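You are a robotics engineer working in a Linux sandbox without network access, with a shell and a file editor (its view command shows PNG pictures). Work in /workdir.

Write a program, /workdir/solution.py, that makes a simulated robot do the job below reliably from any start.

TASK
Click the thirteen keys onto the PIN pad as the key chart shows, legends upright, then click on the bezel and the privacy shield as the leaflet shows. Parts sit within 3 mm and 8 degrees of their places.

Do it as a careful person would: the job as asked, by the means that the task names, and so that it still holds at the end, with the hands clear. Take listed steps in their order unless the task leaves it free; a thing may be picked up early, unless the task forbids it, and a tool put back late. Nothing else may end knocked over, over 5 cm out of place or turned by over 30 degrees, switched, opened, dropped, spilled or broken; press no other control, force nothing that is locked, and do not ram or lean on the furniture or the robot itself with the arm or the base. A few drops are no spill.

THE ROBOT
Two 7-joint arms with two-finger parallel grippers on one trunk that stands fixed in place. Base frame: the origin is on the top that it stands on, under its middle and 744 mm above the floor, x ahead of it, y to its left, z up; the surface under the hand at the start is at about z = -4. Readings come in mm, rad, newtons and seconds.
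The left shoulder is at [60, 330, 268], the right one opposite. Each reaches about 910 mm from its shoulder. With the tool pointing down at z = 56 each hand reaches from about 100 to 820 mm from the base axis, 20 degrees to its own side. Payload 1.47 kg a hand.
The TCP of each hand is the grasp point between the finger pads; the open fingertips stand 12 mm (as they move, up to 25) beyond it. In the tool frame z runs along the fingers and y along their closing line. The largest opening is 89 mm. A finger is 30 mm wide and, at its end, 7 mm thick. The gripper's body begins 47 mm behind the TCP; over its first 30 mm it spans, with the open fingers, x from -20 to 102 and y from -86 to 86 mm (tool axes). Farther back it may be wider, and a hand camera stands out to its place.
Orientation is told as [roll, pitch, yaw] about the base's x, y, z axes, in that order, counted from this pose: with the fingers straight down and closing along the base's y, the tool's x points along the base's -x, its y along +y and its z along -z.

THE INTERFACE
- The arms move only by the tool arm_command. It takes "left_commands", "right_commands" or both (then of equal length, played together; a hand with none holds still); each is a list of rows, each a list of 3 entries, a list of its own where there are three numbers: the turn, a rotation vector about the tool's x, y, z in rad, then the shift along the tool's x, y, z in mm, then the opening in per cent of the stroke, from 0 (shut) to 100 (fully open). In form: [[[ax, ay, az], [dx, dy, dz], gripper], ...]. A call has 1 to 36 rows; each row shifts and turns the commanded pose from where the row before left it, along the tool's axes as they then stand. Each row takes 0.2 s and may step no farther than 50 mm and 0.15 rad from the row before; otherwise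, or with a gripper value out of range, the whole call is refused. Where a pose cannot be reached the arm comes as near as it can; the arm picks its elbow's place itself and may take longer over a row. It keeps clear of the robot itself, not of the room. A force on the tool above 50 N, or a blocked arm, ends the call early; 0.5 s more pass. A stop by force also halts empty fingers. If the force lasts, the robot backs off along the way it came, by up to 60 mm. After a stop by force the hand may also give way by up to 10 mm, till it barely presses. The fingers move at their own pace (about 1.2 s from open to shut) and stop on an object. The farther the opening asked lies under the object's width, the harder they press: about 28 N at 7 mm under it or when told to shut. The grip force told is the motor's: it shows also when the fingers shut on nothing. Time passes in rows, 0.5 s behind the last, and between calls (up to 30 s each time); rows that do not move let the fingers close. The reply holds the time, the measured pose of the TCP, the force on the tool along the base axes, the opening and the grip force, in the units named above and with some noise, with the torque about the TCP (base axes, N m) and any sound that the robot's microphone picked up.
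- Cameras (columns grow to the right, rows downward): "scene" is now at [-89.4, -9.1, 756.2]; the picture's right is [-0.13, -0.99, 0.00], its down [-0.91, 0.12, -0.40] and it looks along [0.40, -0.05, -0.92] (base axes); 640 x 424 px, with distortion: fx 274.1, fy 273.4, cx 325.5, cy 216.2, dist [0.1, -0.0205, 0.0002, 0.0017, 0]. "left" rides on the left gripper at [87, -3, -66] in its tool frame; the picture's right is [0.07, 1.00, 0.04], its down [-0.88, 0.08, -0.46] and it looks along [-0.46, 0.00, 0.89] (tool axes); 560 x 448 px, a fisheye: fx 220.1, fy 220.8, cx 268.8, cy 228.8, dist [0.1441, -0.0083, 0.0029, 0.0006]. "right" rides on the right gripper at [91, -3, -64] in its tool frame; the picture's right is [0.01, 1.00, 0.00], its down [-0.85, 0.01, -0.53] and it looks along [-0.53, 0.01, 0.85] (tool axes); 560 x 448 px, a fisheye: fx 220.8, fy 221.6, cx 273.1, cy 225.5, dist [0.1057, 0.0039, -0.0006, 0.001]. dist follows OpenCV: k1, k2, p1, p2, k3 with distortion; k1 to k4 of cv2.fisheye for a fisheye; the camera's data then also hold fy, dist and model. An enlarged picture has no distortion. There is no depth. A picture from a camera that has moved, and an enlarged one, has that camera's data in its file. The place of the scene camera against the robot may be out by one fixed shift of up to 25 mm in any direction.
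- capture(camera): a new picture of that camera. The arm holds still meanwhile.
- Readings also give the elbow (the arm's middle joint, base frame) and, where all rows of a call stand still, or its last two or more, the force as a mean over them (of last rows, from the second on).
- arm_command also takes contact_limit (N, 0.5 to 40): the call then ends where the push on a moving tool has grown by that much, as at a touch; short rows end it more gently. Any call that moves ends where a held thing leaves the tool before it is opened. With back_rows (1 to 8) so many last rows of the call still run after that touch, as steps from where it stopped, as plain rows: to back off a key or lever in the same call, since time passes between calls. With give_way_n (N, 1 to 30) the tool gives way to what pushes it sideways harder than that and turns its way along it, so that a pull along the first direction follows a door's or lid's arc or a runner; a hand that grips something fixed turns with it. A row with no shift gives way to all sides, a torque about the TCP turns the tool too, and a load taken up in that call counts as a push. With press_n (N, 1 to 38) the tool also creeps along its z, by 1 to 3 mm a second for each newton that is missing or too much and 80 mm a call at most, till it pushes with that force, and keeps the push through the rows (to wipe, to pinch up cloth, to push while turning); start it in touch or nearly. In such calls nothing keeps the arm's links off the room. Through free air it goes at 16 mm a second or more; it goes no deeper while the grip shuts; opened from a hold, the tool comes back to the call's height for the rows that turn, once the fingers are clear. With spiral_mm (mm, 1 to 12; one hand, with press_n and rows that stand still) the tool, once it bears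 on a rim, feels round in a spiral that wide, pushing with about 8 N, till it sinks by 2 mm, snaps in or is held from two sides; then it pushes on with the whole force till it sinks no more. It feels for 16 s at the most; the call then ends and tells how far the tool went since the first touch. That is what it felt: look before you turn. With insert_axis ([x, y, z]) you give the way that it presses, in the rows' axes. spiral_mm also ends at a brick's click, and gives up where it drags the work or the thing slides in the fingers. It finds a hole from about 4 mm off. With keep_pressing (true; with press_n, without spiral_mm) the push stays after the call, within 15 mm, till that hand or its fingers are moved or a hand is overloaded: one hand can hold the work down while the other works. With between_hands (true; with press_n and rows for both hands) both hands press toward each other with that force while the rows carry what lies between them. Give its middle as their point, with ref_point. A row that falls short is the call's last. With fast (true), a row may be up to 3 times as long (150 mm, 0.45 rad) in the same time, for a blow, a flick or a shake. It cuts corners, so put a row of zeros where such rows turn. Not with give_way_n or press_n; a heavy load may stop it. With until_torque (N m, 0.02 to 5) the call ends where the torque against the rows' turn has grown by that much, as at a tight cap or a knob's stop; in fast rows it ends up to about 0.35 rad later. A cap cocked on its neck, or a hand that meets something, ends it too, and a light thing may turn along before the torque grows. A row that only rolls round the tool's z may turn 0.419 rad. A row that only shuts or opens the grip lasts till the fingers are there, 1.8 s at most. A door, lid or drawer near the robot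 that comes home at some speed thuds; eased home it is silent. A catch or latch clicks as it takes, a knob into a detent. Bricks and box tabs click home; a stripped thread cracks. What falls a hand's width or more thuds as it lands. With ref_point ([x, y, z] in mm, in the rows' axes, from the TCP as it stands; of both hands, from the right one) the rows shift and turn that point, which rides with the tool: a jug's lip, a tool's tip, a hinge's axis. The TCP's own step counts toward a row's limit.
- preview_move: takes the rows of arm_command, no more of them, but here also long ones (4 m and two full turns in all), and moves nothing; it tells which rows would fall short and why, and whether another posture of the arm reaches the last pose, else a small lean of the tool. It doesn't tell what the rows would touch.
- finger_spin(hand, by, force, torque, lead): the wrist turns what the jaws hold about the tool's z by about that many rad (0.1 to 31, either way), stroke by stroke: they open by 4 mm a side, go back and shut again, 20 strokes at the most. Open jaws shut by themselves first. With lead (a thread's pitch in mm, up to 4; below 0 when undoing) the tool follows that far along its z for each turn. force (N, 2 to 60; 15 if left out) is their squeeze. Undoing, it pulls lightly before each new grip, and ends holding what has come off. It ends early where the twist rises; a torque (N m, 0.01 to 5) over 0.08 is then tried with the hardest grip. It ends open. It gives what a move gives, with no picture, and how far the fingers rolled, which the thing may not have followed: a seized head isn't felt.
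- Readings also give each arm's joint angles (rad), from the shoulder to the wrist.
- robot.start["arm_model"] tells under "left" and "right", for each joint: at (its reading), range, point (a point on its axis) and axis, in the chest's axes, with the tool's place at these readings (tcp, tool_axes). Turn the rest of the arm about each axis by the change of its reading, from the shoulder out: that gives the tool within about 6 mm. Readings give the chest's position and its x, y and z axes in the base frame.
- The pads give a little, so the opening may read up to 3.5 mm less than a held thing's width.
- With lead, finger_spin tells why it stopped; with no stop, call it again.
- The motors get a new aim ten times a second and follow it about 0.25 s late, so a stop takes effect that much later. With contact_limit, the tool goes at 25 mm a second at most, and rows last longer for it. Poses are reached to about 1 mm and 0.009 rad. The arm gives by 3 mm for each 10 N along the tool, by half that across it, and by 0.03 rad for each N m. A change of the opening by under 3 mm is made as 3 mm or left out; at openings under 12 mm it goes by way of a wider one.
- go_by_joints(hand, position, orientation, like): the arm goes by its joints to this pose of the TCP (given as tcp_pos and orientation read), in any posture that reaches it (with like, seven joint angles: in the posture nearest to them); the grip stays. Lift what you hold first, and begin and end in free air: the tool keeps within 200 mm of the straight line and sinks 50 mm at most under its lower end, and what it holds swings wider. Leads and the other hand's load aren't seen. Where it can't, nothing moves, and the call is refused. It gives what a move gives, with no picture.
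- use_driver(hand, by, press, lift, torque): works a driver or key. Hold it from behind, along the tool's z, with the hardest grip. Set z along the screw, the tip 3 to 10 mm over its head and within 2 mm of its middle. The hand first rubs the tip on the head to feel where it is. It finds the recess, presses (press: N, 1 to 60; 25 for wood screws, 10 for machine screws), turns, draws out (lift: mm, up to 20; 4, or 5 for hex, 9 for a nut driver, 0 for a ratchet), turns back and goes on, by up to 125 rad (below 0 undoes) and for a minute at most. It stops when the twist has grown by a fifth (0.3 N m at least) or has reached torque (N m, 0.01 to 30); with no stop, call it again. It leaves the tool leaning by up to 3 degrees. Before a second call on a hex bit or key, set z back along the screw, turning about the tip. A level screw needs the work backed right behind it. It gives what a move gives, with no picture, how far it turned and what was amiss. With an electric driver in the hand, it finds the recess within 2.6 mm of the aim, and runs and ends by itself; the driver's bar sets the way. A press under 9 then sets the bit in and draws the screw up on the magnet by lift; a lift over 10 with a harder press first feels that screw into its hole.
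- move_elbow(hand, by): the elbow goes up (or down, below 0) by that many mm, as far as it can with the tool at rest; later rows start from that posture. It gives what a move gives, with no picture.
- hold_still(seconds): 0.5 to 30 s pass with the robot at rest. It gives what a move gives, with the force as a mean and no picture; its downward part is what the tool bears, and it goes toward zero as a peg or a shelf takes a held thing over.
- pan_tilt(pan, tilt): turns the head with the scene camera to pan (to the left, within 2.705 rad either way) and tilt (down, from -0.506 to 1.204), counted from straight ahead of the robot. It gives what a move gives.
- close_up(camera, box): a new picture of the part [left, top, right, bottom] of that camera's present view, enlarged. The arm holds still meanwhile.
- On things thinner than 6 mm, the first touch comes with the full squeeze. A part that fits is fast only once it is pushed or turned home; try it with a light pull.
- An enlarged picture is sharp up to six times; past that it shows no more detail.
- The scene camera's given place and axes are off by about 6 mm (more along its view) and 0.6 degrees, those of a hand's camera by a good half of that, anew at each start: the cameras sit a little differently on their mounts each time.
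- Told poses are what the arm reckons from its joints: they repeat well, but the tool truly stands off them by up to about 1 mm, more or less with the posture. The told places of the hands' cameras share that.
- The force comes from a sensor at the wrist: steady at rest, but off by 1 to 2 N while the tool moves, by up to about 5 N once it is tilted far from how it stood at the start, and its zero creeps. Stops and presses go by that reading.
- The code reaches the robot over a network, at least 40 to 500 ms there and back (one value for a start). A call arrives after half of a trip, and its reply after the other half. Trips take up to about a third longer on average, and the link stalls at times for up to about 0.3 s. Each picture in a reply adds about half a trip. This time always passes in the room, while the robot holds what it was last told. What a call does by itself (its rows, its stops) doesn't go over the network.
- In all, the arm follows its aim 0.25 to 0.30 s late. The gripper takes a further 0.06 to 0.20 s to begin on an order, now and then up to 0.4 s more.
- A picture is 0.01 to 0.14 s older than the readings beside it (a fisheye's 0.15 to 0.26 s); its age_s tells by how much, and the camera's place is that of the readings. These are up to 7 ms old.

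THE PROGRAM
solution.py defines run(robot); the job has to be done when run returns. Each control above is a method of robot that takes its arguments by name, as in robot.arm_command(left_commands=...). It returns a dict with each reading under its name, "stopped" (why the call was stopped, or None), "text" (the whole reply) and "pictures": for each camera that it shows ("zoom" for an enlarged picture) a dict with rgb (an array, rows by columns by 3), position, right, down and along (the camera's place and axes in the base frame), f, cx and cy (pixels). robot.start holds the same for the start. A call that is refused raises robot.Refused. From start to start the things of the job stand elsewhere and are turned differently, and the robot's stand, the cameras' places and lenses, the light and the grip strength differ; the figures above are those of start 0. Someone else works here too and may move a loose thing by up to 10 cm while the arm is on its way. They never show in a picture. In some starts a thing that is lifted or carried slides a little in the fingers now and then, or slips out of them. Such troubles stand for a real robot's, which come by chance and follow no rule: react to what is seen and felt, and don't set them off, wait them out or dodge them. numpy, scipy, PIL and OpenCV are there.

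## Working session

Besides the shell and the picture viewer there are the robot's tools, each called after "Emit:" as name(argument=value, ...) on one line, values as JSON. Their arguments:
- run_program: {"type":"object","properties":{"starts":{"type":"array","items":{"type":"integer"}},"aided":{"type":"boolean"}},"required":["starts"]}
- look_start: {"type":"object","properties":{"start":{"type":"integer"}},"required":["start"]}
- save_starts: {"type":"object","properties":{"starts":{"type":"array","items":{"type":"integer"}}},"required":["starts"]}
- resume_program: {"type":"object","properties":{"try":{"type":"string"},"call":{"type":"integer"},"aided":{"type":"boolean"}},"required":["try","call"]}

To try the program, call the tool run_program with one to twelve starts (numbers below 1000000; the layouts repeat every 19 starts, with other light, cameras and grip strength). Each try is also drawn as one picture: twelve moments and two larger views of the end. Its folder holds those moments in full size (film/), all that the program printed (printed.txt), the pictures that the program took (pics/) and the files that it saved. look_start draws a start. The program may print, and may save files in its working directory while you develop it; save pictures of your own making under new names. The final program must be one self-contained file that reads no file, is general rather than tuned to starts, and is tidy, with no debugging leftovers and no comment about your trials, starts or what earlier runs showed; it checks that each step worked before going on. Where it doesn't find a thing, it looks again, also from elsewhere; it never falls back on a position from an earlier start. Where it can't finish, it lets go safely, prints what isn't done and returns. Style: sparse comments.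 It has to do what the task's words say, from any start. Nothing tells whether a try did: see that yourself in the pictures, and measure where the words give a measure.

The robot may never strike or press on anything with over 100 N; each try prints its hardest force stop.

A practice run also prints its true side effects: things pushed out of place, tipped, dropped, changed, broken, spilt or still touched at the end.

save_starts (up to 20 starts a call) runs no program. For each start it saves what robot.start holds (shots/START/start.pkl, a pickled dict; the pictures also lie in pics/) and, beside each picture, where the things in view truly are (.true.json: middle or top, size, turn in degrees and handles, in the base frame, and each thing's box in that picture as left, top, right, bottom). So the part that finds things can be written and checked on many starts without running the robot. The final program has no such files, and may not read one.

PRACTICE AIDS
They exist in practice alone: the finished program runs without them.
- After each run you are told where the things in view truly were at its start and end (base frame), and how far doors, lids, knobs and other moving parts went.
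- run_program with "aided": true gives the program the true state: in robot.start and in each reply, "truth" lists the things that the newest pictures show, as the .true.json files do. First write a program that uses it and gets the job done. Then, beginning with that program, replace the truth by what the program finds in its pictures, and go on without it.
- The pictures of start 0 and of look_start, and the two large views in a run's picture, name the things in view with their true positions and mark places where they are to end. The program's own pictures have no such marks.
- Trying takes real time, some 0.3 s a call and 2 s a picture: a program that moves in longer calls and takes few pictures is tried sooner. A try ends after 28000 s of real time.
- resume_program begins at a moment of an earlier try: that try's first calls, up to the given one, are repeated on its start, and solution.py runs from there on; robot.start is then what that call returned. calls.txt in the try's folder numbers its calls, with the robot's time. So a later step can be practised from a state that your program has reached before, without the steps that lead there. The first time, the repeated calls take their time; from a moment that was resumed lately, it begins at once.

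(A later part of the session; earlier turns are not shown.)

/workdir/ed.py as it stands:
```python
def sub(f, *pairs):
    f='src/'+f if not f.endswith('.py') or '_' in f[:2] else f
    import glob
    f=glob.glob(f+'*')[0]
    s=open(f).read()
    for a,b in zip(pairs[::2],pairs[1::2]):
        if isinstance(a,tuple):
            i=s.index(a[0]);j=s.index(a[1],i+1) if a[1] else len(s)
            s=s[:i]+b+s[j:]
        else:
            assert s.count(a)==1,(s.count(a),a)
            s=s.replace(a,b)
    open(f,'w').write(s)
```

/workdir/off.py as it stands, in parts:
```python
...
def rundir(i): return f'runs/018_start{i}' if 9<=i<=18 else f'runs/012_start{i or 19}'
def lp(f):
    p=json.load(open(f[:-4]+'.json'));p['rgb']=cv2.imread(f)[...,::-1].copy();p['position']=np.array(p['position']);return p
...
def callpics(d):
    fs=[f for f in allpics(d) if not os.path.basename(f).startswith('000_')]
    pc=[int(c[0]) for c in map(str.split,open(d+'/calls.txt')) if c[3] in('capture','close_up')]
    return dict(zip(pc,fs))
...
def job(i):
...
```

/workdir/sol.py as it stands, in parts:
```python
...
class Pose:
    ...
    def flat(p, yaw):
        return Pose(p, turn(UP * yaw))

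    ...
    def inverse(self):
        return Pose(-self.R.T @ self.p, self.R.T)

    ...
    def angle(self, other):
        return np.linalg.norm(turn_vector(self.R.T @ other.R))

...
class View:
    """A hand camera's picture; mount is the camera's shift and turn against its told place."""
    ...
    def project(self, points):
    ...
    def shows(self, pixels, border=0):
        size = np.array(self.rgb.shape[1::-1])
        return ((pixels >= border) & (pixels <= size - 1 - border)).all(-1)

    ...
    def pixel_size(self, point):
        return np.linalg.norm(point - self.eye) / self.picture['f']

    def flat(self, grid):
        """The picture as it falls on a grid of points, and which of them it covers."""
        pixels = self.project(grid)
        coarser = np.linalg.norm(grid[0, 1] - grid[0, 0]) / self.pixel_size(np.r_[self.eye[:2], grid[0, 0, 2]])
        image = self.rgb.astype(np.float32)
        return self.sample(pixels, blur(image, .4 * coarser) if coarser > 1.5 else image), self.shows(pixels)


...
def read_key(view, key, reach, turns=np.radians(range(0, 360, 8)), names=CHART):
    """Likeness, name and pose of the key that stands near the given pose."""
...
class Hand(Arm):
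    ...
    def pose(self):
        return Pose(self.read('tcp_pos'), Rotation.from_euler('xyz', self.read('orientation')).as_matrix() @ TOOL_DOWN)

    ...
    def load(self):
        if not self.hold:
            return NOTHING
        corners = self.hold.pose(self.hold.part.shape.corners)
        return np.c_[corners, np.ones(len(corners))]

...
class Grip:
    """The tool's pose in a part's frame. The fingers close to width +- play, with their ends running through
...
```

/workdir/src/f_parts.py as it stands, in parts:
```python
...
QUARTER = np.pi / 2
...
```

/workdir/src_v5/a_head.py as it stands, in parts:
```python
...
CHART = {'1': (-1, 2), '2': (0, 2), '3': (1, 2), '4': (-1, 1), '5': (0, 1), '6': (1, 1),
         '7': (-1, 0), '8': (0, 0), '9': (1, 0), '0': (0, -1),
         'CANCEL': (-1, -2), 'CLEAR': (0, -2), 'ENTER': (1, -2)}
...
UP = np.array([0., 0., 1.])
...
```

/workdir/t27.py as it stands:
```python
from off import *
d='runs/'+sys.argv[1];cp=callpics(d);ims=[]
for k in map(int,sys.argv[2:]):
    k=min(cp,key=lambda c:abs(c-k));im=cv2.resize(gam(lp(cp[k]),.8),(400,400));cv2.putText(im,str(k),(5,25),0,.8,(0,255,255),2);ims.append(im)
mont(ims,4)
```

```bash
cd /workdir && cat src/h_job.py; cat build.py off.py t32.py t29.py
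```

```text
# ---------------------------------------------------------------- the job

class Job(Bench):

    # ------------------------------------------------------------ choosing grips

    def room_to_grip(self, hand, part, pose, grip, park=0):
        tool = pose @ grip.pose
        return hand.room_at([tool, hover(tool, self.room.table)], grip.opening, hand.other.parks[park][1], part)

    def onward_grips(self, part):
        """The hands and grips with which the part can be put on the pad, or be righted."""
        over = (self.pad @ part.seat).shifted(8 * UP)
        return [(hand, grip) for hand in self.hands for grip in part.stance.grips
                if not part.stands or self.room_to_grip(hand, part, over, grip) > 2]

    def ranked(self, part, pose, choices, park=0):
        """Those of the hands and grips that have room, the best first."""
        options = []
        for hand, grip in choices:
            usable = park < len(hand.other.parks) and part.failures[grip.kind] < 2 + part.leeway
            room = self.room_to_grip(hand, part, pose, grip, park) if usable else 0
            if room > 1:
                twist = abs(hand.twist(pose @ grip.pose))
                effort = hand.parked + hand.sign * pose.p[1] / 100 + twist / 3 + 8 * (twist > 2.4)
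                options.append((grip.cost + 10 * part.failures[grip.kind] - min(room, 10) + effort, hand, grip))
        return [(hand, grip) for _, hand, grip in sorted(options, key=lambda option: option[0])]

    def rests(self, hand, part, grip, origin, park=0, righting=False, onward=()):
        """Poses on bare mat that this grip can bring the part to, and one of the onward grips take it from."""
        places = self.room.grid[::16, ::16][self.room.depth(self.room.open)[::16, ::16] > part.shape.radius + 18]
        places = [place for place in places if np.linalg.norm(place - origin.p) > 50 and self.is_vacant(place, part)]
        places.sort(key=lambda place: np.linalg.norm(place - origin.p) + 2 * np.linalg.norm(place - (280, 0, 0)))
        lean = Pose(7 * UP, turn(RIGHTING * grip.pose.R[:, 1])) if righting else Pose()
        twists = (1, -1) if righting else (0, .7, -.7, 1.4, -1.4, 2.1, -2.1)
        for place, twist in itertools.islice(itertools.product(places, twists), 240):
            rest = Pose.flat(place, hand.facing_out(place, twist).yaw - grip.pose.yaw) @ lean
            if self.room_to_grip(hand, part, rest, grip, park) > 8 and (
                    not onward or any(self.ranked(part, rest, [choice]) for choice in onward)):
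                yield rest

    def moves(self, part, choices, **aim):
        for park in (0, 1):
            fruitless = 0
            for hand, grip in self.ranked(part, part.pose, choices, park):
                rests = self.rests(hand, part, grip, part.pose, park, **aim)
                if first := next(rests, None):
                    yield Plan(part, hand, grip, park, itertools.chain([first], rests))
                elif (fruitless := fruitless + 1) > 10:
                    break

    def moves_aside(self, part):
        choices = list(itertools.product(self.hands, part.stance.grips + part.stance.spare_grips))
        return self.moves(part, choices, onward=self.onward_grips(part))

    def plans(self, part):
        """Ways to get on with the part: to the pad or upright, else to a better place, else its neighbour away."""
        onward = self.onward_grips(part)
        if part.stands:
            for park in (0, 1):
                yield from (Plan(part, *choice, park, None) for choice in self.ranked(part, part.pose, onward, park))
        elif part.pose.p[2] < self.room.table + 3:
            yield from self.moves(part, onward, righting=True)
        yield from self.moves_aside(part)
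        for cover in self.covers:
            if cover is not part and cover in self.loose_parts() and cover.pose.distance(part.pose) < 140:
                yield from self.moves_aside(cover)

    # ------------------------------------------------------------ picking up and setting down

    def approach(self, wanted):
        """Brings a hand over the part by the first plan that the robot can follow."""
        for plan in itertools.islice(self.plans(wanted), 60):
            part, hand, grip, park, _ = plan
            #D print(part, 'plan', hand.side, 'w', grip.width, 'cost', round(grip.cost), 'park', park, part.pose.p.round(), 4 if part.stands else 0, 'move' if plan.rests else '', 't', self.state['t'])
            hand.take_over(park)
            hand.opening = grip.opening
            tool = part.pose @ grip.pose
            if hand.try_go(hover(tool, self.room.table), then=[tool]):
                return plan
        if wanted.leeway > 5:
            raise DeadEnd(f'the {wanted} is out of reach')
        # The room's model errs on the safe side, and the fingers go in by feel.
        wanted.leeway += 3
        return self.approach(wanted)

    def pick(self, hand, part, grip):
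        hand.unwind(.2)
        if part.stands:
            expected = part.pose.at_height(hand.table)
            view = hand.zoom(expected.p + 8 * UP, part.shape.radius / 2 + 50)
            self.examine(hand, view)
            part.follow(view, expected, 12)
        tool = part.pose @ grip.pose
        part.failures[grip.kind] += 1
        if hand.room_at([tool], grip.opening, ignore=part, slack=.6) < -1 or not hand.permits([backed(tool, 60), tool]):
            raise Setback(f'something is in the way of the {part}')
        hand.shift(backed(tool, 70))
        if hand.feel(backed(tool, 24)) and part.is_key and part.stands:
            part.follow(hand.zoom(part.pose.p + 8 * UP, 18), part.pose, 4)
            tool = part.pose @ grip.pose
        if not (hand.feel(backed(tool, 23)) and hand.feel(tool, 2.5 if part.stands else 1)):
            hand.back_off(backed(hand.pose, .7))
        if (tool.p - hand.pose.p) @ tool.R[:, 2] > grip.spare or not grip.fits(hand.grip(0)):
            #D print('  miss', (hand.pose.p - tool.p).round(1), hand.gap)
            part.lose(part.pose.p)
            hand.grip(grip.opening)
            raise Setback(f'the fingers missed the {part}')
        #D print('  picked', part.pose.p.round(1), 'gap', hand.gap, 'off', (hand.pose.p - tool.p).round(1))
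        centred = hand.pose.inverse()(part.pose.p) * (1, 0, 1) + grip.pose.inverse().p * (0, 1, 0)
        hand.hold = Hold(part, grip, Pose(centred, grip.pose.R.T))
        part.pose, part.presses, part.leeway = None, 0, 0
        if not any(hand.feel(tool.shifted(z * UP), 2, 8) for z in (14, 14)):
            hand.release()
            raise Setback(f'the {part} is stuck')
        hand.shift(hover(tool, self.room.table))
        part.failures[grip.kind] -= 1

    def set_down(self, hand, rests):
        """Lowers what the hand holds to the first of the rests that it can get to, or else straight down."""
        tools = (rest @ hand.hold.pose.inverse() for rest in itertools.islice(rests, 12))
        tool = next((tool for tool in tools if hand.try_go(hover(tool, self.room.table), then=[tool])), None)
        tool = tool or hand.pose.at_height(self.room.table + 15)
        if hand.feel(tool.shifted(14 * UP)):
            hand.feel(tool.shifted(-6 * UP), .8, 3)
        #D print('  set down', tool.p.round(), (hand.pose.p - tool.p).round(1), hand.joints)
        hand.release()
        hand.back_off(hover(tool, self.room.table))

    def free_hand(self, hand):
        """Lifts the hand clear and puts away what it still holds."""
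        if hand.pose.p[2] < self.room.table + 100:
            hand.back_off(hover(hand.pose, self.room.table))
        if hand.hold:
            part, grip, held = hand.hold
            self.set_down(hand, self.rests(hand, part, grip, hand.pose @ held))

    # ------------------------------------------------------------ fitting

    @staticmethod
    def check_hold(hand):
        """The held part's pose in the tool's frame as the camera now shows it."""
        part, _, held = hand.hold
        guess = hand.pose @ held
        pose = part.measure(hand.zoom(guess(part.crown / 2), part.shape.radius + 10), guess, 7)
        if not pose:
            raise Setback(f'the {part} sits askew in the fingers')
        now = hand.pose.inverse() @ pose
        #D print('  hold change', (now.p - held.p).round(1), np.degrees(turn_vector(now.R @ held.R.T)).round(1))
        return Pose(now.p, held.R) if part.is_key else now

    def insert(self, hand):
        """Lowers the held part into its seat, feeling round for it if need be, and lets go."""
        part, grip, held = hand.hold
        seat = self.seat(hand, part, (self.pad @ grip.pose).yaw)
        hand.go((seat @ held.inverse()).shifted((part.clear + 9) * UP))
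        tool = seat @ self.check_hold(hand).inverse()
        for x, y, yaw in SEARCH_PATTERN:
            aim = tool @ Pose.flat((x, y, 0), yaw)
            hand.feel(aim.shifted(part.clear * UP))
            hand.feel(aim.shifted(part.entry * UP), 2)
            hand.feel(aim.shifted(-2 * UP), .6, 5)
            #D print('  insert', (x, y), (aim.R.T @ (hand.pose.p - aim.p)).round(1), hand.read('force'))
            if hand.pose.p[2] - aim.p[2] < part.engaged:
                hand.release()
                return
            hand.shift(hand.pose.at_height(aim.p[2] + part.clear), 3)
        part.failures[grip.kind] += .3
        raise Setback(f'the {part} does not go into its seat')

    def clicked(self):
        return self.sounds[-1:] in (['snap'], ['click'])

    @staticmethod
    def feel_top(hand, tool):
        """How far above this pose the fingertips first touch."""
        hand.feel(tool.shifted(-3 * UP), .7, 3)
        return hand.pose.p[2] - tool.p[2]

    def press(self, hand, part):
        """Pushes the part home from above until it clicks, and feels that it has gone down."""
        seat = self.seat(hand, part, hand.pose.yaw)
        tool = Pose(seat(part.crown) + fingertip(part.press_gap) * UP, turn(UP * hand.pose.yaw) @ TOOL_DOWN)
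        if part.is_key:
            # The fingers are wider than a key: keep them off the neighbours that are already in.
            tool = tool @ Pose((tool.R[:, 0] @ seat.R @ (3, -5, 0), 0, 0))
        else:
            # Fingertips that lie aslant across the thin walls cannot slip off them.
            tool = tool @ Pose.flat((0, 0, 0), np.copysign(.3, hand.twist(tool)))
        part.presses += 1
        hand.shift(hand.aim.at_height(max(hand.aim.p[2], tool.p[2] + 14)), 6)
        hand.grip(part.press_gap)
        free = hand.feel(tool.shifted(8 * UP))
        zero = hand.read('force')
        if not (free and -2 < self.feel_top(hand, tool) < 3.8):
            #D print('  touch', round(hand.pose.p[2] - tool.p[2], 1))
            part.presses += 1
            raise Setback(f'the {part} is not in its seat')
        touch = hand.pose
        #D print('  proud', round(touch.p[2] - tool.p[2], 1), end=' ')
        for force in (10, 17, 24, 31, 38):
            hand.bear_down(force, touch, zero)
            if self.clicked():
                break
        #D print('press', force, (hand.pose.p - tool.p).round(1), hand.read('force'), hand.gap, self.sounds, end=' ')
        hand.bear_down(2, touch, zero)
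        hand.back_off(hand.pose.at_height(tool.p[2] + 4))
        proud = self.feel_top(hand, tool)
        #D print('after', round(proud, 1))
        hand.back_off(hover(tool, self.room.table))
        if not (-1.6 < proud < (2.2 if self.clicked() else .9) and (self.clicked() or part.presses > 1)):
            raise Setback(f'the {part} does not click home')

    def finish(self, hand, part):
        self.press(hand, part)
        overview = self.view_fixture()
        if part.is_key and not self.sits(overview[0], part):
            raise Setback(f'the {part} does not sit right')
        part.fitted, part.pose = True, self.pad @ part.seat
        if all(key.pose and key.stands for key in self.keys):
            self.reference = overview

    def return_to_seat(self, part):
        """If a part that was let go over the pad may lie in its seat, brings a hand over it and gives that hand."""
        seat = self.pad @ part.seat
        if part.presses < 3 and part.lost_at is not None and seat.distance(Pose(part.lost_at)) < 40:
            if not (part.is_key or part.presses) or self.seen_in_seat(part):
                for hand, grip in self.ranked(part, seat.shifted(8 * UP), self.onward_grips(part)):
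                    hand.take_over()
                    if hand.try_go(hover(seat @ grip.pose, self.room.table)):
                        return hand
        return None

    def handle(self, wanted):
        """Takes the part one step on."""
        hand = None if wanted.pose else self.return_to_seat(wanted)
        if not hand:
            if not wanted.pose:
                self.search(wanted)
            part, hand, grip, _, rests = self.approach(wanted)
            self.pick(hand, part, grip)
            if rests:
                self.set_down(hand, rests)
                return
            self.insert(hand)
        self.finish(hand, wanted)

    def due(self):
        """The parts whose turn it is. After a pop the keys that are in have to be checked and pressed again."""
        if 'pop' in self.sounds and not all(key.fitted for key in self.keys):
            for key in self.keys:
                if key.fitted:
                    key.lose(key.pose.p)
                    key.presses = 1
        self.sounds = []
        return [key for key in self.keys if not key.fitted] or [cover for cover in self.covers if not cover.fitted][:1]

    def assemble(self):
        """Fits the parts in their order; a key that gives lasting trouble waits until the others are in."""
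        spent, troubles = collections.Counter(), {}
        while due := self.due():
            part = min(due, key=lambda part: spent[part] // PATIENCE)
            if spent[part] >= 3 * PATIENCE:
                raise DeadEnd(troubles.get(part, f'the {part} cannot be brought to the pad'))
            spent[part] += 1
            try:
                for hand in self.hands:
                    self.free_hand(hand)
                self.handle(part)
            except Setback as setback:
                #D print('SETBACK', setback, self.state['t'])
                troubles[part] = str(setback)
                if isinstance(setback, DeadEnd):
                    spent[part] += PATIENCE
                    self.withdraw()

    def withdraw(self):
        for hand in self.hands:
            if hand.parks:
                with contextlib.suppress(Setback):
                    self.free_hand(hand)
                    hand.opening = FULL_OPENING
                    hand.park()


def run(robot):
    job = Job(robot)
    try:
        job.survey()
        job.assemble()
    except Setback as setback:
        print(f'Stopped: {setback}. Not fitted:', ', '.join(str(part) for part in job.parts if not part.fitted))
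    job.withdraw()
import sys,glob,base64,zlib,textwrap,numpy as np
s='\n\n\n'.join(open(f).read().strip('\n') for f in sorted(glob.glob('src/[a-w]_*.py')))
b=base64.b64encode(zlib.compress(np.packbits(np.load('legends.npy')).tobytes(),9)).decode()
s=s.replace('@@LEGENDS@@','\n'.join(textwrap.wrap(b,116))).rstrip()+'\n'
dev=s.replace('#D ','')
open('sol.py','w').write(dev)
if len(sys.argv)>1 and sys.argv[1]=='final':
    open('solution.py','w').write(''.join(l for l in s.splitlines(True) if not l.lstrip().startswith('#D ')))
elif len(sys.argv)>1:
    open('solution.py','w').write(dev+''.join(open(f).read() for f in sys.argv[1:]))
from tv import *
import sys,io,contextlib
def rundir(i): return f'runs/018_start{i}' if 9<=i<=18 else f'runs/012_start{i or 19}'
def lp(f):
    p=json.load(open(f[:-4]+'.json'));p['rgb']=cv2.imread(f)[...,::-1].copy();p['position']=np.array(p['position']);return p
def allpics(d): return sorted(glob.glob(d+'/pics/*.png'),key=lambda f:int(os.path.basename(f).split('_')[0]))
def callpics(d):
    fs=[f for f in allpics(d) if not os.path.basename(f).startswith('000_')]
    pc=[int(c[0]) for c in map(str.split,open(d+'/calls.txt')) if c[3] in('capture','close_up')]
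    return dict(zip(pc,fs))
def things(i):
    T={}
    for f in glob.glob(f'shots/{i}/pics/*.true.json'):
        for t in json.load(open(f))['things']: T[t['name']]=t
    return T
def mk(i,d=None):
    d=d or rundir(i)
    class R: start=load(f'shots/{i}/start.pkl')
    j=Job(R);sights=[]
    for h in j.hands:
        V=[View(lp(f),h.mount) for f in allpics(d) if h.side in f][:4];h.mat=mat_tint(V);sights+=[(v,h.mat) for v in V]
    with contextlib.redirect_stdout(io.StringIO()):
        j.room=Room(sights,0.);j.pad=j.find_pad([v for v,_ in sights])
        v=View(lp([f for f in allpics(d) if 'zoom' in f][2]),np.zeros(6))
        j.pad=locate_shape(v,PAD,j.pad.p,25,height_doubt=8)[1]
        j.map_room(sights)
    T={tname(t):t for t in things(i).values() if tname(t)}
    if os.path.exists(d+'/log.pkl'):
        for _,_,r in load(d+'/log.pkl')[:40][::-1]: T.update(truth(r))
    for p in j.parts:
        if p.name in T: p.pose=tpose(T[p.name]).at_height(j.room.table)
    j.sights=sights
    return j
def roompic(j):
    r=j.room;im=np.dstack([np.minimum(r.votes,4)*45]*3).astype(np.uint8)
    P=r.grid.reshape(-1,3)
    im[(r.distance(P+UP).reshape(r.votes.shape)<0.01)]+=np.uint8([0,0,70]);im[r.open]+=np.uint8([0,40,0])
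    im[(r.distance(P+240*UP).reshape(r.votes.shape)<0.01)]+=np.uint8([70,0,0])
    for s in r.spots(j.sights):
        v,u=r.cells(s[None]);cv2.circle(im,(int(u[0]),int(v[0])),6,(0,255,255),1)
    for p in j.parts:
        if p.pose: v,u=r.cells(p.pose.p[None]);cv2.circle(im,(int(u[0]),int(v[0])),2,(255,0,255),-1)
    return np.ascontiguousarray(im.transpose(1,0,2)[::-1,::-1])
def calib(j,d):
    """offline mounts from the calibration zooms"""
    cp=callpics(d);Z=[(k,lp(f)) for k,f in cp.items() if 'zoom' in f and k<110][:14]
    t=dict((int(c[0]),float(c[1])) for c in map(str.split,open(d+'/calls.txt')))
    groups=[[]]
    for (k,p),(k0,_) in zip(Z,[Z[0]]+Z):
        if t[k]-t[k0]>16: groups.append([])
        groups[-1].append(p)
    for h,G in zip(j.hands,groups):
        shots=[]
        for p in G:
            view=View(p,np.zeros(6));share,pose=locate_shape(view,PAD,j.pad.p,25,height_doubt=8,tilt_doubt=.02)
            share,pose=max((share,pose),locate_shape(view,PAD,pose.p,6,tilt_doubt=.02),key=lambda f:f[0])
            if share>.7: shots.append((view,pose))
        corners=np.array(box(-30,30,-40,40,0,0)[::2],float);seen=np.array([v.project(p(corners)) for v,p in shots])
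        z=np.median([t['foot_top_z'][0] for t in things(int(d.split('start')[-1])).values() if t['name'].endswith(' key')])+30
        def res(x):
            e=[View(v.picture,x[:6]).project(Pose.flat(x[6:9],x[9])(corners)) for v,_ in shots]
            return np.r_[(e-seen).ravel(),x[:3]/5,x[3:6]/.015,(x[8]-z)*10]
        x=least_squares(res,np.r_[np.zeros(6),shots[-1][1].p,shots[-1][1].yaw],x_scale='jac').x
        h.mount=x[:6];j.pad=Pose.flat(x[6:9],x[9]);h.table=z-30
    for v,_ in j.sights: pass
    j.sights=[(View(v.picture,h.mount),c) for v,c in j.sights for h in j.hands if c is h.mat]
    with contextlib.redirect_stdout(io.StringIO()): j.map_room(j.sights)
    for p in j.parts:
        if p.pose: p.pose=p.pose.at_height(j.room.table)
def job(i):
    f=f'/tmp/cal{i}.pkl';j=mk(i)
    if not os.path.exists(f):
        if 9<=i<=18: calib(j,rundir(i))
        else:
            from t5 import mkjob
            k,_=mkjob(rundir(i));j.pad=k.pad
            for a,b in zip(j.hands,k.hands): a.mount=b.mount
        pickle.dump(([h.mount for h in j.hands],j.pad.p,j.pad.yaw),open(f,'wb'))
    M,p,yaw=load(f);j.pad=Pose.flat(p,yaw)
    for h,m in zip(j.hands,M): h.mount=m;h.table=p[2]-30
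    j.sights=[(View(v.picture,h.mount),c) for v,c in j.sights for h in j.hands if c is h.mat]
    with contextlib.redirect_stdout(io.StringIO()): j.map_room(j.sights)
    for p in j.parts:
        if p.pose: p.pose=p.pose.at_height(j.room.table)
    return j
if __name__=='__main__':
    ims=[]
    for i in map(int,sys.argv[1:]):
        j=job(i);ims.append(roompic(j));cv2.putText(ims[-1],str(i),(5,25),0,.8,(0,255,255),2)
        o=io.StringIO()
        with contextlib.redirect_stdout(o): j.map_room(j.sights)
        print(i,re.findall(r'board \d+ (\S+)',o.getvalue()),[round(np.degrees(p.yaw)) for s,p in j.room.solids[5:]],[(round(e-n@j.pad.p),round((np.degrees(np.arctan2(n[1],n[0])-j.pad.yaw)+45)%90-45)) for n,e in j.room.walls],len(j.room.plate_spots),len(j.room.spots(j.sights)))
    mont([ims[k] for k in (4,9,13,16,17,18)],2)
from off import *
for i in map(int,sys.argv[1:]):
    j=job(i);T={p.name:p.pose for p in j.parts};cp=callpics(rundir(i));bad=[];seen=collections.Counter();t=time.time()
    for k,f in cp.items():
        if not 66<k<180 or 'zoom' not in f: continue
        p=lp(f)
        if p['position'][2]<250: 
            if k>90: break
            continue
        cam=Pose(p['position'],Rotation.from_matrix(np.stack([p['right'],p['down'],p['along']],1)).as_matrix())
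        h=min(j.hands,key=lambda h:(cam@h.camera.inverse()).R[2,2])
        for q in j.keys: q.pose=None
        for q in j.covers: q.fitted=True
        with contextlib.redirect_stdout(io.StringIO()): j.examine(h,View(p,h.mount))
        for q in j.keys:
            if q.pose:
                if q.pose.distance(T[q.name])<12 and q.pose.angle(T[q.name])<.2: seen[q.name]+=1
                else: bad.append((k,q.name,round(q.pose.distance(T[q.name]))))
    print(i,'missing',[n for n in CHART if not seen[n]],'false',bad,round(time.time()-t))
from off import *
D=[x for x in load('/tmp/held.pkl') if '014_start25' not in x[0]];R=[]
for f,k,m,p,Rm,g in D:
    grip=Grip((0,0,6.2),0 if g<14.5 else QUARTER,12 if g<14.5 else 17);key=Pose(p,Rm)@grip.pose.inverse()
    s,n,q=read_key(View(lp(f),m),key,8,np.radians([-8,0,8,172,180,188]))
    R.append((s,n,f[5:],k,(Pose(p,Rm).inverse()(q.p))[:2].round(1),round(g),round(np.degrees(wrap(2*(q.yaw-key.yaw))/2))))
print(np.quantile([r[0] for r in R],[0,.01,.05,.25,.5,.75]).round(2))
for r in sorted(R,key=lambda r:r[0])[:20]: print(round(r[0],2),*r[1:])
x=np.array([r[4][0] for r in R if r[0]>.68]);print(np.quantile(x-6*np.round(x/6),[0,.01,.05,.25,.5,.75,.95,.99,1]).round(1))
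```

```bash
cd /workdir && cat > t33.py <<'E'
from off import *
R=[]
for i in map(int,sys.argv[1:]):
    j=job(i);T={p.name:p.pose for p in j.parts};cp=callpics(rundir(i))
    for k,f in cp.items():
        if not 66<k<180 or 'zoom' not in f: continue
        p=lp(f)
        if p['position'][2]<250:
            if k>90: break
            continue
        cam=Pose(p['position'],Rotation.from_matrix(np.stack([p['right'],p['down'],p['along']],1)).as_matrix())
        h=min(j.hands,key=lambda h:(cam@h.camera.inverse()).R[2,2])
        v=View(p,h.mount)
        for n in ('CANCEL','CLEAR','ENTER'):
            t=T[n]
            if t is None or not v.shows(v.project(t.p+11*UP),20): continue
            a=read_key(v,t,5,np.radians([-8,0,8]));b=read_key(v,t,5,np.radians([172,180,188]));c=read_key(v,t,9)
            if max(a[0],b[0])>.5: R.append((a[0]-b[0],i,k,n,a[1],round(a[0],2),b[1],round(b[0],2),c[1],round(c[0],2),round(np.degrees(c[2].angle(t))),round(v.pixel_size(t.p),2)))
R.sort()
print(len(R))
for r in R[:14]: print(r[1:])
print([r[1:] for r in R if r[-2]>10 and r[-3]>.7])
E
timeout 560 python3 t33.py 0 1 2 3 4 5 6 7 8 9 10 11 12 13 14 15 16 17 18 2>&1 | sed 's/np.float64//g'
```

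```text
75
(15, 75, 'ENTER', 'ENTER', (0.84), 'ENTER', (0.74), 'ENTER', (0.84), 0, (0.72))
(1, 81, 'CANCEL', 'CANCEL', (0.92), 'CANCEL', (0.8), 'CANCEL', (0.92), 0, (0.41))
(9, 70, 'ENTER', 'ENTER', (0.85), 'ENTER', (0.73), 'ENTER', (0.85), 0, (0.71))
(17, 174, 'CANCEL', 'CANCEL', (0.93), 'CANCEL', (0.8), 'CANCEL', (0.93), 1, (0.44))
(9, 75, 'CANCEL', 'CANCEL', (0.92), 'CANCEL', (0.79), 'CANCEL', (0.92), 0, (0.43))
(2, 75, 'CANCEL', 'CANCEL', (0.93), 'CANCEL', (0.8), 'CANCEL', (0.93), 1, (0.41))
(8, 74, 'ENTER', 'ENTER', (0.89), 'ENTER', (0.75), 'ENTER', (0.89), 0, (0.42))
(17, 153, 'ENTER', 'ENTER', (0.91), 'ENTER', (0.77), 'ENTER', (0.91), 1, (0.47))
(18, 75, 'CANCEL', 'CANCEL', (0.9), 'CANCEL', (0.76), 'CANCEL', (0.9), 0, (0.64))
(13, 72, 'CANCEL', 'CANCEL', (0.9), 'CANCEL', (0.75), 'CANCEL', (0.9), 0, (0.69))
(3, 78, 'ENTER', 'ENTER', (0.93), 'ENTER', (0.77), 'ENTER', (0.93), 1, (0.4))
(8, 74, 'CANCEL', 'CANCEL', (0.94), 'CANCEL', (0.78), 'CANCEL', (0.94), 1, (0.39))
(7, 72, 'CANCEL', 'CANCEL', (0.94), 'CANCEL', (0.78), 'CANCEL', (0.94), 0, (0.39))
(15, 78, 'CANCEL', 'CANCEL', (0.93), 'CANCEL', (0.77), 'CANCEL', (0.93), 0, (0.46))
[]
```

```bash
cd /workdir && cat > t34.py <<'E'
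from off import *
L=np.load('legends.npy');print(L.shape)
cv2.imwrite('pics/leg.png',np.vstack([np.hstack([np.pad(l,2,constant_values=1) for l in L[:7]]),np.hstack([np.pad(l,2,constant_values=1) for l in L[6:]])]).astype(np.uint8)*255)
D=[x for x in load('/tmp/held.pkl') if '014_start25' not in x[0]];R=collections.defaultdict(list)
for f,k,m,p,Rm,g in D:
    grip=Grip((0,0,6.2),0 if g<14.5 else QUARTER,12 if g<14.5 else 17);key=Pose(p,Rm)@grip.pose.inverse()
    v=View(lp(f),m)
    a=read_key(v,key,8,np.radians([-8,0,8]));b=read_key(v,key,8,np.radians([172,180,188]))
    if b[0]>a[0]: a,b=b,a
    R[a[1]].append((round(a[0]-b[0],2),round(a[0],2),b[1]))
for n in CHART: print(n,len(R[n]),sorted(R[n])[:4])
E
timeout 560 python3 t34.py | sed 's/np.float64//g'; python3 t27.py 012_start2 79 2>&1 | tail -1
```

```text
(13, 64, 96)
1 43 [((0.27), (0.92), '1'), ((0.27), (0.92), '1'), ((0.27), (0.94), '1'), ((0.27), (0.96), '1')]
2 43 [((0.23), (0.91), '2'), ((0.23), (0.92), '2'), ((0.24), (0.92), '2'), ((0.27), (0.93), '2')]
3 44 [((0.2), (0.91), '8'), ((0.21), (0.91), '8'), ((0.23), (0.93), '8'), ((0.24), (0.91), '8')]
4 49 [((0.26), (0.94), 'CANCEL'), ((0.28), (0.92), 'CANCEL'), ((0.3), (0.91), 'CLEAR'), ((0.3), (0.93), 'CANCEL')]
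5 45 [((0.17), (0.92), '9'), ((0.18), (0.91), '9'), ((0.21), (0.9), '9'), ((0.21), (0.93), '9')]
6 47 [((0.09), (0.94), '9'), ((0.1), (0.93), '9'), ((0.11), (0.93), '9'), ((0.12), (0.96), '9')]
7 43 [((0.23), (0.93), 'CANCEL'), ((0.25), (0.93), 'CANCEL'), ((0.27), (0.94), 'CANCEL'), ((0.28), (0.93), 'CANCEL')]
8 42 [((0.17), (0.91), '8'), ((0.17), (0.91), '8'), ((0.19), (0.92), '8'), ((0.19), (0.96), '8')]
9 43 [((0.05), (0.91), '6'), ((0.06), (0.91), '6'), ((0.08), (0.97), '6'), ((0.08), (0.98), '6')]
0 42 [((0.12), (0.93), '0'), ((0.16), (0.95), '0'), ((0.17), (0.94), '0'), ((0.18), (0.96), '0')]
CANCEL 40 [((0.16), (0.85), 'CANCEL'), ((0.18), (0.9), 'CANCEL'), ((0.19), (0.93), 'CANCEL'), ((0.2), (0.86), 'CANCEL')]
CLEAR 47 [((0.22), (0.83), 'ENTER'), ((0.24), (0.76), 'CLEAR'), ((0.24), (0.88), 'ENTER'), ((0.25), (0.87), 'CANCEL')]
ENTER 42 [((0.16), (0.89), 'ENTER'), ((0.17), (0.88), 'ENTER'), ((0.18), (0.9), 'ENTER'), ((0.2), (0.87), 'ENTER')]
```

View /workdir/pics/leg.png

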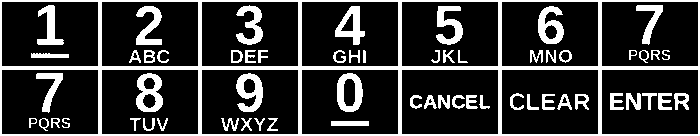

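```bash
cd /workdir && cat > /tmp/e.py <<'E'
from ed import sub
sub('b_', "turns=np.radians(range(0, 360, 8)), names=CHART", "turns=np.radians(np.arange(0, 360, 7.5)), names=CHART")
sub('f_', """            score, name, pose = read_key(view, guess, reach, np.radians([-8, 0, 8]))
""", """            # A word looks much the same upside down, so that reading has to be ruled out.
            turns = (-8, 0, 8) if self.name.isdigit() else (-8, 0, 8, 172, 180, 188)
            score, name, pose = read_key(view, guess, reach, np.radians(turns))
""", "return pose if name == self.name and score > .68 else None", "return pose if name == self.name and score > .68 and pose.angle(guess) < QUARTER else None")
E
PYTHONPATH=. python3 /tmp/e.py && python3 build.py && cat > t33.py <<'E'
from off import *
R=[]
for i in map(int,sys.argv[1:]):
    j=job(i);T={p.name:p.pose for p in j.parts};cp=callpics(rundir(i))
    for k,f in cp.items():
        if not 66<k<180 or 'zoom' not in f: continue
        p=lp(f)
        if p['position'][2]<250:
            if k>90: break
            continue
        cam=Pose(p['position'],Rotation.from_matrix(np.stack([p['right'],p['down'],p['along']],1)).as_matrix())
        h=min(j.hands,key=lambda h:(cam@h.camera.inverse()).R[2,2])
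        v=View(p,h.mount)
        for n in ('CANCEL','CLEAR','ENTER','6','9'):
            t=T[n]
            if t is None or not v.shows(v.project(t.p+11*UP),20): continue
            for d in (0,2,3.7,5.5):
                c=read_key(v,t@Pose.flat((0,0,0),np.radians(d)),9)
                if c[0]>.74: R.append((i,k,n,d,c[1],round(float(c[0]),2),round(np.degrees(c[2].angle(t)))))
print(len(R),[r for r in R if r[2]!=r[4] or r[-1]>10])
E
timeout 570 python3 t33.py 0 1 2 3 4 5 6 7 8 9 10 11 12 13 14 15 16 17 18
```

```text
516 []
```

```bash
cd /workdir && python3 build.py rec.py && cat rec.py && python3 -c "import solution" && df -h . | tail -1
```

```text
_run = run


def run(robot):
    import pickle, time, traceback
    log = []

    def strip(r):
        r = dict(r)
        r['pictures'] = {k: {a: b for a, b in v.items() if a != 'rgb'} for k, v in (r.get('pictures') or {}).items()}
        return r

    class Rec:
        start, Refused = robot.start, robot.Refused
        count = 0

        def __getattr__(self, name):
            def f(**a):
                Rec.count += 1
                try:
                    r = getattr(robot, name)(**a)
                except robot.Refused as e:
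                    log.append((name, a, {'refused': str(e)}))
                    raise
                log.append((name, a, strip(r)))
                return r
            return f
    log.append(('start', {}, strip(robot.start)))
    t0, c0 = time.time(), time.process_time()
    import io, contextlib
    out = io.StringIO()
    try:
        with contextlib.redirect_stdout(out):
            _run(Rec())
    except Exception:
        print(traceback.format_exc()[-1200:])
        raise
    finally:
        open('out.txt', 'w').write(out.getvalue())
        print(*[l for l in out.getvalue().splitlines() if l.startswith(('Stopped', 'Not '))])
        pickle.dump(log, open('log.pkl', 'wb'))
        print('calls', len(log), 'real %.0f cpu %.0f' % (time.time() - t0, time.process_time() - c0))
/dev/vda        252G  6.7G   75G   9% /
```

Emit:
run_program(starts=[85,89,93,86])

```text
start 85: the program ran to its end; ended at 1341 s after 849 calls; force stops 0; side effects: none; picture: runs/020_start85/film.png
truly, at the start (base frame, mm): number one key middle [324.0, -266.0, -2.0], turned 170.0 degrees; number two key middle [307.0, -223.0, -2.0], turned 101.0 degrees; number three key middle [81.0, 96.0, -2.0], turned -1.0 degrees; number four key middle [400.0, 84.0, -2.0], turned -150.0 degrees; number five key middle [257.0, 320.0, -2.0], turned -58.0 degrees; number six key middle [54.0, -229.0, -2.0], turned 87.0 degrees; number seven key middle [206.0, -119.0, -2.0], turned 27.0 degrees; number eight key middle [-5.0, -92.0, -2.0], turned 59.0 degrees; number nine key middle [133.0, 281.0, -2.0], turned -9.0 degrees; number zero key middle [178.0, 182.0, -2.0], turned -159.0 degrees; cancel key middle [244.0, -277.0, -2.0], turned -101.0 degrees;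 clear key middle [187.0, 139.0, -2.0], turned 25.0 degrees; enter key middle [171.0, -16.0, -2.0], turned 109.0 degrees; key bezel middle [330.0, 239.0, 1.0], turned -116.0 degrees; privacy shield middle [375.0, -144.0, 11.0], turned 35.0 degrees; key chart middle [527.0, 266.0, 125.0], turned -96.0 degrees
truly, at the end (base frame, mm): number one key middle [308.0, 53.0, 29.0], turned -88.0 degrees; number two key middle [309.0, 31.0, 29.0], turned -87.0 degrees; number three key middle [310.0, 9.0, 29.0], turned -88.0 degrees; number four key middle [291.0, 52.0, 29.0], turned -88.0 degrees; number five key middle [292.0, 30.0, 29.0], turned -90.0 degrees; number six key middle [293.0, 8.0, 29.0], turned -89.0 degrees; number seven key middle [274.0, 52.0, 29.0], turned -87.0 degrees; number eight key middle [275.0, 30.0, 29.0], turned -88.0 degrees; number nine key middle [276.0, 8.0, 29.0], turned -86.0 degrees; number zero key middle [258.0, 29.0, 29.0], turned -88.0 degrees; cancel key middle [240.0, 50.0, 29.0], turned -87.0 degrees; clear key middle [241.0, 28.0, 29.0], turned -87.0 degrees; enter key middle [242.0, 6.0, 29.0], turned -87.0 degrees; key bezel middle [277.0, 30.0, 31.0], turned -87.0 degrees; privacy shield middle [282.0, 30.0, 47.0], turned -87.0 degrees; carton of lens covers middle [593.0, -468.0, 130.0], turned -85.0 degrees

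calls 850 real 1098 cpu 98

start 89: the program ran to its end; ended at 1712 s after 966 calls; force stops 0; side effects: none; picture: runs/020_start89/film.png
truly, at the start (base frame, mm): number one key middle [296.0, 318.0, 1.0], turned 25.0 degrees; number two key middle [384.0, 80.0, 1.0], turned 20.0 degrees; number three key middle [297.0, 203.0, 1.0], turned 63.0 degrees; number four key middle [266.0, 119.0, 1.0], turned -14.0 degrees; number five key middle [175.0, -221.0, 1.0], turned 87.0 degrees; number six key middle [243.0, -134.0, 1.0], turned -159.0 degrees; number seven key middle [179.0, -167.0, 1.0], turned -109.0 degrees; number eight key middle [202.0, 88.0, 1.0], turned -125.0 degrees; number nine key middle [176.0, 183.0, 1.0], turned -172.0 degrees; number zero key middle [251.0, 208.0, 1.0], turned 24.0 degrees; cancel key middle [117.0, -75.0, 1.0], turned 123.0 degrees; clear key middle [85.0, -3.0, 1.0], turned -15.0 degrees; enter key middle [16.0, -202.0, 1.0], turned -110.0 degrees; key bezel middle [63.0, 111.0, 3.0], turned 172.0 degrees; privacy shield middle [241.0, -306.0, 13.0], turned 94.0 degrees; key chart middle [551.0, 135.0, 128.0], turned -107.0 degrees
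truly, at the end (base frame, mm): number one key middle [275.0, -5.0, 32.0], turned -105.0 degrees; number two key middle [269.0, -27.0, 32.0], turned -105.0 degrees; number three key middle [264.0, -48.0, 32.0], turned -105.0 degrees; number four key middle [258.0, -1.0, 32.0], turned -107.0 degrees; number five key middle [253.0, -22.0, 32.0], turned -106.0 degrees; number six key middle [247.0, -44.0, 32.0], turned -102.0 degrees; number seven key middle [242.0, 3.0, 32.0], turned -104.0 degrees; number eight key middle [236.0, -18.0, 32.0], turned -103.0 degrees; number nine key middle [231.0, -40.0, 32.0], turned -103.0 degrees; number zero key middle [220.0, -14.0, 32.0], turned -104.0 degrees; cancel key middle [209.0, 11.0, 32.0], turned -104.0 degrees; clear key middle [203.0, -10.0, 32.0], turned -104.0 degrees; enter key middle [198.0, -31.0, 32.0], turned -105.0 degrees; key bezel middle [238.0, -19.0, 33.0], turned -105.0 degrees; privacy shield middle [243.0, -20.0, 50.0], turned -105.0 degrees; carton of lens covers middle [415.0, -603.0, 133.0], turned -111.0 degrees

calls 967 real 1594 cpu 373

start 93: the program ran to its end; ended at 1189 s after 630 calls; force stops 0; side effects: none; picture: runs/020_start93/film.png
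truly, at the start (base frame, mm): number one key middle [210.0, -171.0, -2.0], turned -116.0 degrees; number two key middle [451.0, -192.0, -2.0], turned -11.0 degrees; number three key middle [368.0, 284.0, -2.0], turned 10.0 degrees; number four key middle [281.0, 121.0, -2.0], turned 140.0 degrees; number five key middle [489.0, 42.0, -2.0], turned -12.0 degrees; number six key middle [275.0, 82.0, -2.0], turned -121.0 degrees; number seven key middle [206.0, 269.0, -2.0], turned 132.0 degrees; number eight key middle [111.0, 94.0, -2.0], turned -88.0 degrees; number nine key middle [497.0, 261.0, -2.0], turned -66.0 degrees; number zero key middle [420.0, 463.0, -2.0], turned -136.0 degrees; cancel key middle [526.0, 89.0, -2.0], turned 39.0 degrees; clear key middle [218.0, -7.0, -2.0], turned 140.0 degrees; enter key middle [408.0, 341.0, -2.0], turned -75.0 degrees; key bezel middle [190.0, 190.0, 1.0], turned 88.0 degrees; privacy shield middle [356.0, -118.0, 11.0], turned 110.0 degrees; pin pad leaflet middle [641.0, -72.0, 125.0], turned -95.0 degrees
truly, at the end (base frame, mm): number one key middle [417.0, 150.0, 29.0], turned -97.0 degrees; number two key middle [414.0, 128.0, 29.0], turned -96.0 degrees; number three key middle [411.0, 106.0, 29.0], turned -97.0 degrees; number four key middle [400.0, 152.0, 29.0], turned -96.0 degrees; number five key middle [397.0, 130.0, 29.0], turned -97.0 degrees; number six key middle [394.0, 108.0, 29.0], turned -98.0 degrees; number seven key middle [383.0, 154.0, 29.0], turned -97.0 degrees; number eight key middle [380.0, 132.0, 29.0], turned -97.0 degrees; number nine key middle [377.0, 110.0, 29.0], turned -99.0 degrees; number zero key middle [363.0, 134.0, 29.0], turned -95.0 degrees; cancel key middle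 [349.0, 158.0, 29.0], turned -99.0 degrees; clear key middle [346.0, 136.0, 29.0], turned -97.0 degrees; enter key middle [344.0, 114.0, 29.0], turned -97.0 degrees; key bezel middle [382.0, 132.0, 31.0], turned -97.0 degrees; privacy shield middle [387.0, 131.0, 47.0], turned -97.0 degrees

calls 631 real 903 cpu 55

start 86: the program ran to its end; ended at 1349 s after 916 calls; force stops 0; side effects: none; picture: runs/020_start86/film.png
truly, at the start (base frame, mm): number one key middle [391.0, 227.0, 0.0], turned -98.0 degrees; number two key middle [245.0, 387.0, 0.0], turned -16.0 degrees; number three key middle [251.0, -137.0, 0.0], turned 142.0 degrees; number four key middle [380.0, -58.0, 0.0], turned -76.0 degrees; number five key middle [40.0, -91.0, 0.0], turned -79.0 degrees; number six key middle [261.0, 303.0, 0.0], turned -19.0 degrees; number seven key middle [360.0, -225.0, 0.0], turned 97.0 degrees; number eight key middle [286.0, -113.0, 0.0], turned 127.0 degrees; number nine key middle [175.0, 140.0, 0.0], turned 75.0 degrees; number zero key middle [257.0, -342.0, 0.0], turned 56.0 degrees; cancel key middle [179.0, -17.0, 0.0], turned 8.0 degrees; clear key middle [428.0, 296.0, 0.0], turned 50.0 degrees; enter key middle [158.0, 266.0, 0.0], turned -45.0 degrees; key bezel middle [300.0, 199.0, 3.0], turned 92.0 degrees; privacy shield middle [380.0, -130.0, 13.0], turned -72.0 degrees; pin pad leaflet middle [584.0, -154.0, 128.0], turned -93.0 degrees
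truly, at the end (base frame, mm): number one key middle [328.0, 75.0, 32.0], turned -92.0 degrees; number two key middle [327.0, 53.0, 32.0], turned -92.0 degrees; number three key middle [326.0, 31.0, 32.0], turned -94.0 degrees; number four key middle [311.0, 76.0, 32.0], turned -92.0 degrees; number five key middle [310.0, 54.0, 32.0], turned -92.0 degrees; number six key middle [309.0, 32.0, 32.0], turned -94.0 degrees; number seven key middle [294.0, 77.0, 32.0], turned -91.0 degrees; number eight key middle [293.0, 55.0, 32.0], turned -95.0 degrees; number nine key middle [292.0, 33.0, 32.0], turned -94.0 degrees; number zero key middle [276.0, 56.0, 32.0], turned -94.0 degrees; cancel key middle [260.0, 78.0, 32.0], turned -94.0 degrees; clear key middle [259.0, 56.0, 32.0], turned -94.0 degrees; enter key middle [258.0, 34.0, 32.0], turned -94.0 degrees; key bezel middle [295.0, 55.0, 33.0], turned -93.0 degrees; privacy shield middle [300.0, 55.0, 49.0], turned -93.0 degrees; carton of lens covers middle [569.0, -484.0, 132.0], turned -85.0 degrees

calls 917 real 1106 cpu 94
```

```bash
cd /workdir && cp -r src src_v6 && for s in 85 89 93 86; do echo == $s; grep -E "SETBACK|STOPPED|HEARD|move t|astray|preview|miss|measure key" runs/020_start$s/out.txt | cut -c1-150 | head -40; done
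```

```text
== 85
key 4 plan right w 12 cost 7 park 0 [399.  84.  -8.] 4 move t 423.3
  measure key 4 2 0.26
SETBACK the key 4 does not lie as expected 438.6
key 6 plan right w 12 cost 18 park 0 [  54. -230.   -8.] 4 move t 551.5
  measure key 6 6 0.8
key 9 plan right w 12 cost 9 park 1 [133. 282.  -8.] 4 move t 764.0
  preview: row 12: the arm would meet the robot's body; short
  preview: row 28: the arm would meet the robot's body; short
  preview: row 29: the arm would meet the robot's body; short
  preview: row 12: the arm would meet the robot's body; short
  preview: row 28: the arm would meet the robot's body; short
  preview: row 29: the arm would meet the robot's body; short
key 9 plan right w 12 cost 10 park 1 [133. 282.  -8.] 4 move t 780.9
  preview: row 12: the arm would meet the robot's body; short
  preview: row 20: the arm would meet the robot's body; short
  preview: row 28: the arm would meet the robot's body; short
  preview: row 12: the arm would meet the robot's body; short
  preview: row 20: the arm would meet the robot's body; short
  preview: row 28: the arm would meet the robot's body; short
key 9 plan right w 12 cost 13 park 1 [133. 282.  -8.] 4 move t 783.7
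  preview: row 13: the arm would meet the robot's body; short
  preview: row 19: the arm would meet the robot's body; short
  preview: row 28: the arm would meet the robot's body; short
  preview: row 13: the arm would meet the robot's body; short
  preview: row 19: the arm would meet the robot's body; short
  preview: row 28: the arm would meet the robot's body; short
key 9 plan right w 12 cost 7 park 1 [133. 282.  -8.] 4 move t 786.7
  preview: row 11: the arm would meet the other arm; short by
  preview: row 25: the arm would meet the other arm; short by
  preview: row 24: the arm would meet the other arm; short by
  preview: row 11: the arm would meet the other arm; short by
  preview: row 25: the arm would meet the other arm; short by
  preview: row 24: the arm would meet the other arm; short by
key 9 plan right w 12 cost 17 park 1 [133. 282.  -8.] 4 move t 789.4
  preview: row 13: the arm would meet the robot's body; short
  preview: row 30: the arm would meet the robot's body; short
  preview: row 30: the arm would meet the robot's body; short
  preview: row 13: the arm would meet the robot's body; short
  preview: row 30: the arm would meet the robot's body; short
  preview: row 30: the arm would meet the robot's body; short
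== 89
  astray CLEAR 0.25 [143.3 -61.1  -1.3] [130.  79.] 5 23551
  astray CLEAR 0.54 [251.3 -22.9  40.7] [76.  3.] 5 23420
  astray CLEAR 0.55 [235.  -19.7  40.7] [75. 13.] 5 23160
  astray CLEAR 0.59 [ 90.7 142.5   4.7] [14. 59.] 3 34587
  astray CLEAR 0.54 [80.5 75.7  4.7] [172.  26.] 4 39522
  astray CLEAR 0.38 [ 238.8 -337.1   27.7] [ 1. 69.] 5 69683
  astray CLEAR 0.33 [ 244.3 -273.3   29.7] [27. 71.] 5 77600
key CLEAR plan right w 17 cost 24 park 0 [85. -3. -5.] 4 move t 1309.7
  preview: row 15: the arm would meet the robot's body; short
  preview: row 26: the arm would meet the robot's body; short
  preview: row 28: the arm would meet the robot's body; short
  preview: row 15: the arm would meet the robot's body; short
  preview: row 26: the arm would meet the robot's body; short
  preview: row 28: the arm would meet the robot's body; short
key CLEAR plan right w 17 cost 26 park 0 [85. -3. -5.] 4 move t 1317.3
  preview: row 14: the arm would meet the robot's body; short
  preview: row 25: the arm would meet the robot's body; short
  preview: row 27: the arm would meet the robot's body; short
  preview: row 14: the arm would meet the robot's body; short
  preview: row 25: the arm would meet the robot's body; short
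  preview: row 27: the arm would meet the robot's body; short
key CLEAR plan right w 17 cost 24 park 1 [85. -3. -5.] 4 move t 1319.0
  preview: row 15: the arm would meet the robot's body; short
  preview: row 26: the arm would meet the robot's body; short
  preview: row 28: the arm would meet the robot's body; short
  preview: row 15: the arm would meet the robot's body; short
  preview: row 26: the arm would meet the robot's body; short
  preview: row 28: the arm would meet the robot's body; short
key CLEAR plan right w 17 cost 26 park 1 [85. -3. -5.] 4 move t 1328.8
  preview: row 14: the arm would meet the robot's body; short
  preview: row 25: the arm would meet the robot's body; short
  preview: row 27: the arm would meet the robot's body; short
  preview: row 14: the arm would meet the robot's body; short
  preview: row 25: the arm would meet the robot's body; short
  preview: row 27: the arm would meet the robot's body; short
bezel plan right w 3 cost 24 park 0 [ 63. 114.  -5.] 4 move t 1330.3
  preview: row 22: the arm would meet the robot's body; short
  preview: row 35: the arm would meet the robot's body; short
  preview: row 19: the arm would meet the robot's body; short
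  preview: row 22: the arm would meet the robot's body; short
== 93
  proud 1.3 press 24 [ 0.   0.3 -3.1] [-2.6 -5.8 25.8] 76.8 ['snap']   STOPPED stopped in row 5 (right hand): the held thing left the tool; the comman
== 86
  measure key 1 CLEAR 0.43
SETBACK the key 1 does not lie as expected 260.2
key 2 plan left w 12 cost 9 park 0 [247. 385.  -4.] 4 move t 314.9
  preview: row 16: the arm would meet the robot's body; short
  preview: row 28: the arm would meet the robot's body; short
  preview: row 32: the arm would meet the robot's body; short
  preview: row 34: the arm would meet the robot's body; short
  preview: row 32: the arm would meet the robot's body; short
  preview: row 18: the arm would meet the robot's body; short
  preview: row 16: the arm would meet the robot's body; short
  preview: row 28: the arm would meet the robot's body; short
  preview: row 32: the arm would meet the robot's body; short
  preview: row 34: the arm would meet the robot's body; short
  preview: row 32: the arm would meet the robot's body; short
  preview: row 18: the arm would meet the robot's body; short
key 5 plan right w 17 cost 3 park 0 [ 42. -90.  -4.] 4 move t 516.9
  preview: row 16: the arm would meet the robot's body; short
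  preview: row 28: the arm would meet the robot's body; short
  preview: row 32: the arm would meet the robot's body; short
key 5 plan right w 17 cost 3 park 0 [ 42. -90.  -4.] 4 move t 527.6
  preview: row 34: the arm would meet the robot's body; short
  preview: row 32: the arm would meet the robot's body; short
  preview: row 18: the arm would meet the robot's body; short
key 5 plan right w 17 cost 3 park 0 [ 42. -90.  -4.] 4 move t 527.6
  preview: row 16: the arm would meet the robot's body; short
  preview: row 28: the arm would meet the robot's body; short
  preview: row 32: the arm would meet the robot's body; short
key 5 plan right w 17 cost 3 park 0 [ 42. -90.  -4.] 4 move t 527.6
  preview: row 34: the arm would meet the robot's body; short
  preview: row 32: the arm would meet the robot's body; short
  preview: row 18: the arm would meet the robot's body; short
key 5 plan right w 17 cost 8 park 0 [ 42. -90.  -4.] 4 move t 527.6
  preview: row 20: the arm would meet the robot's body; short
  preview: row 33: the arm would meet the robot's body; short
  preview: row 35: the arm would meet the robot's body; short
key 5 plan right w 17 cost 8 park 0 [ 42. -90.  -4.] 4 move t 527.6
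  preview: row 16: the arm would meet the robot's body; short
  preview: row 30: the arm would meet the robot's body; short
  preview: row 34: the arm would meet the robot's body; short
key 5 plan right w 17 cost 10 park 0 [ 42. -90.  -4.] 4 move t 527.6
```

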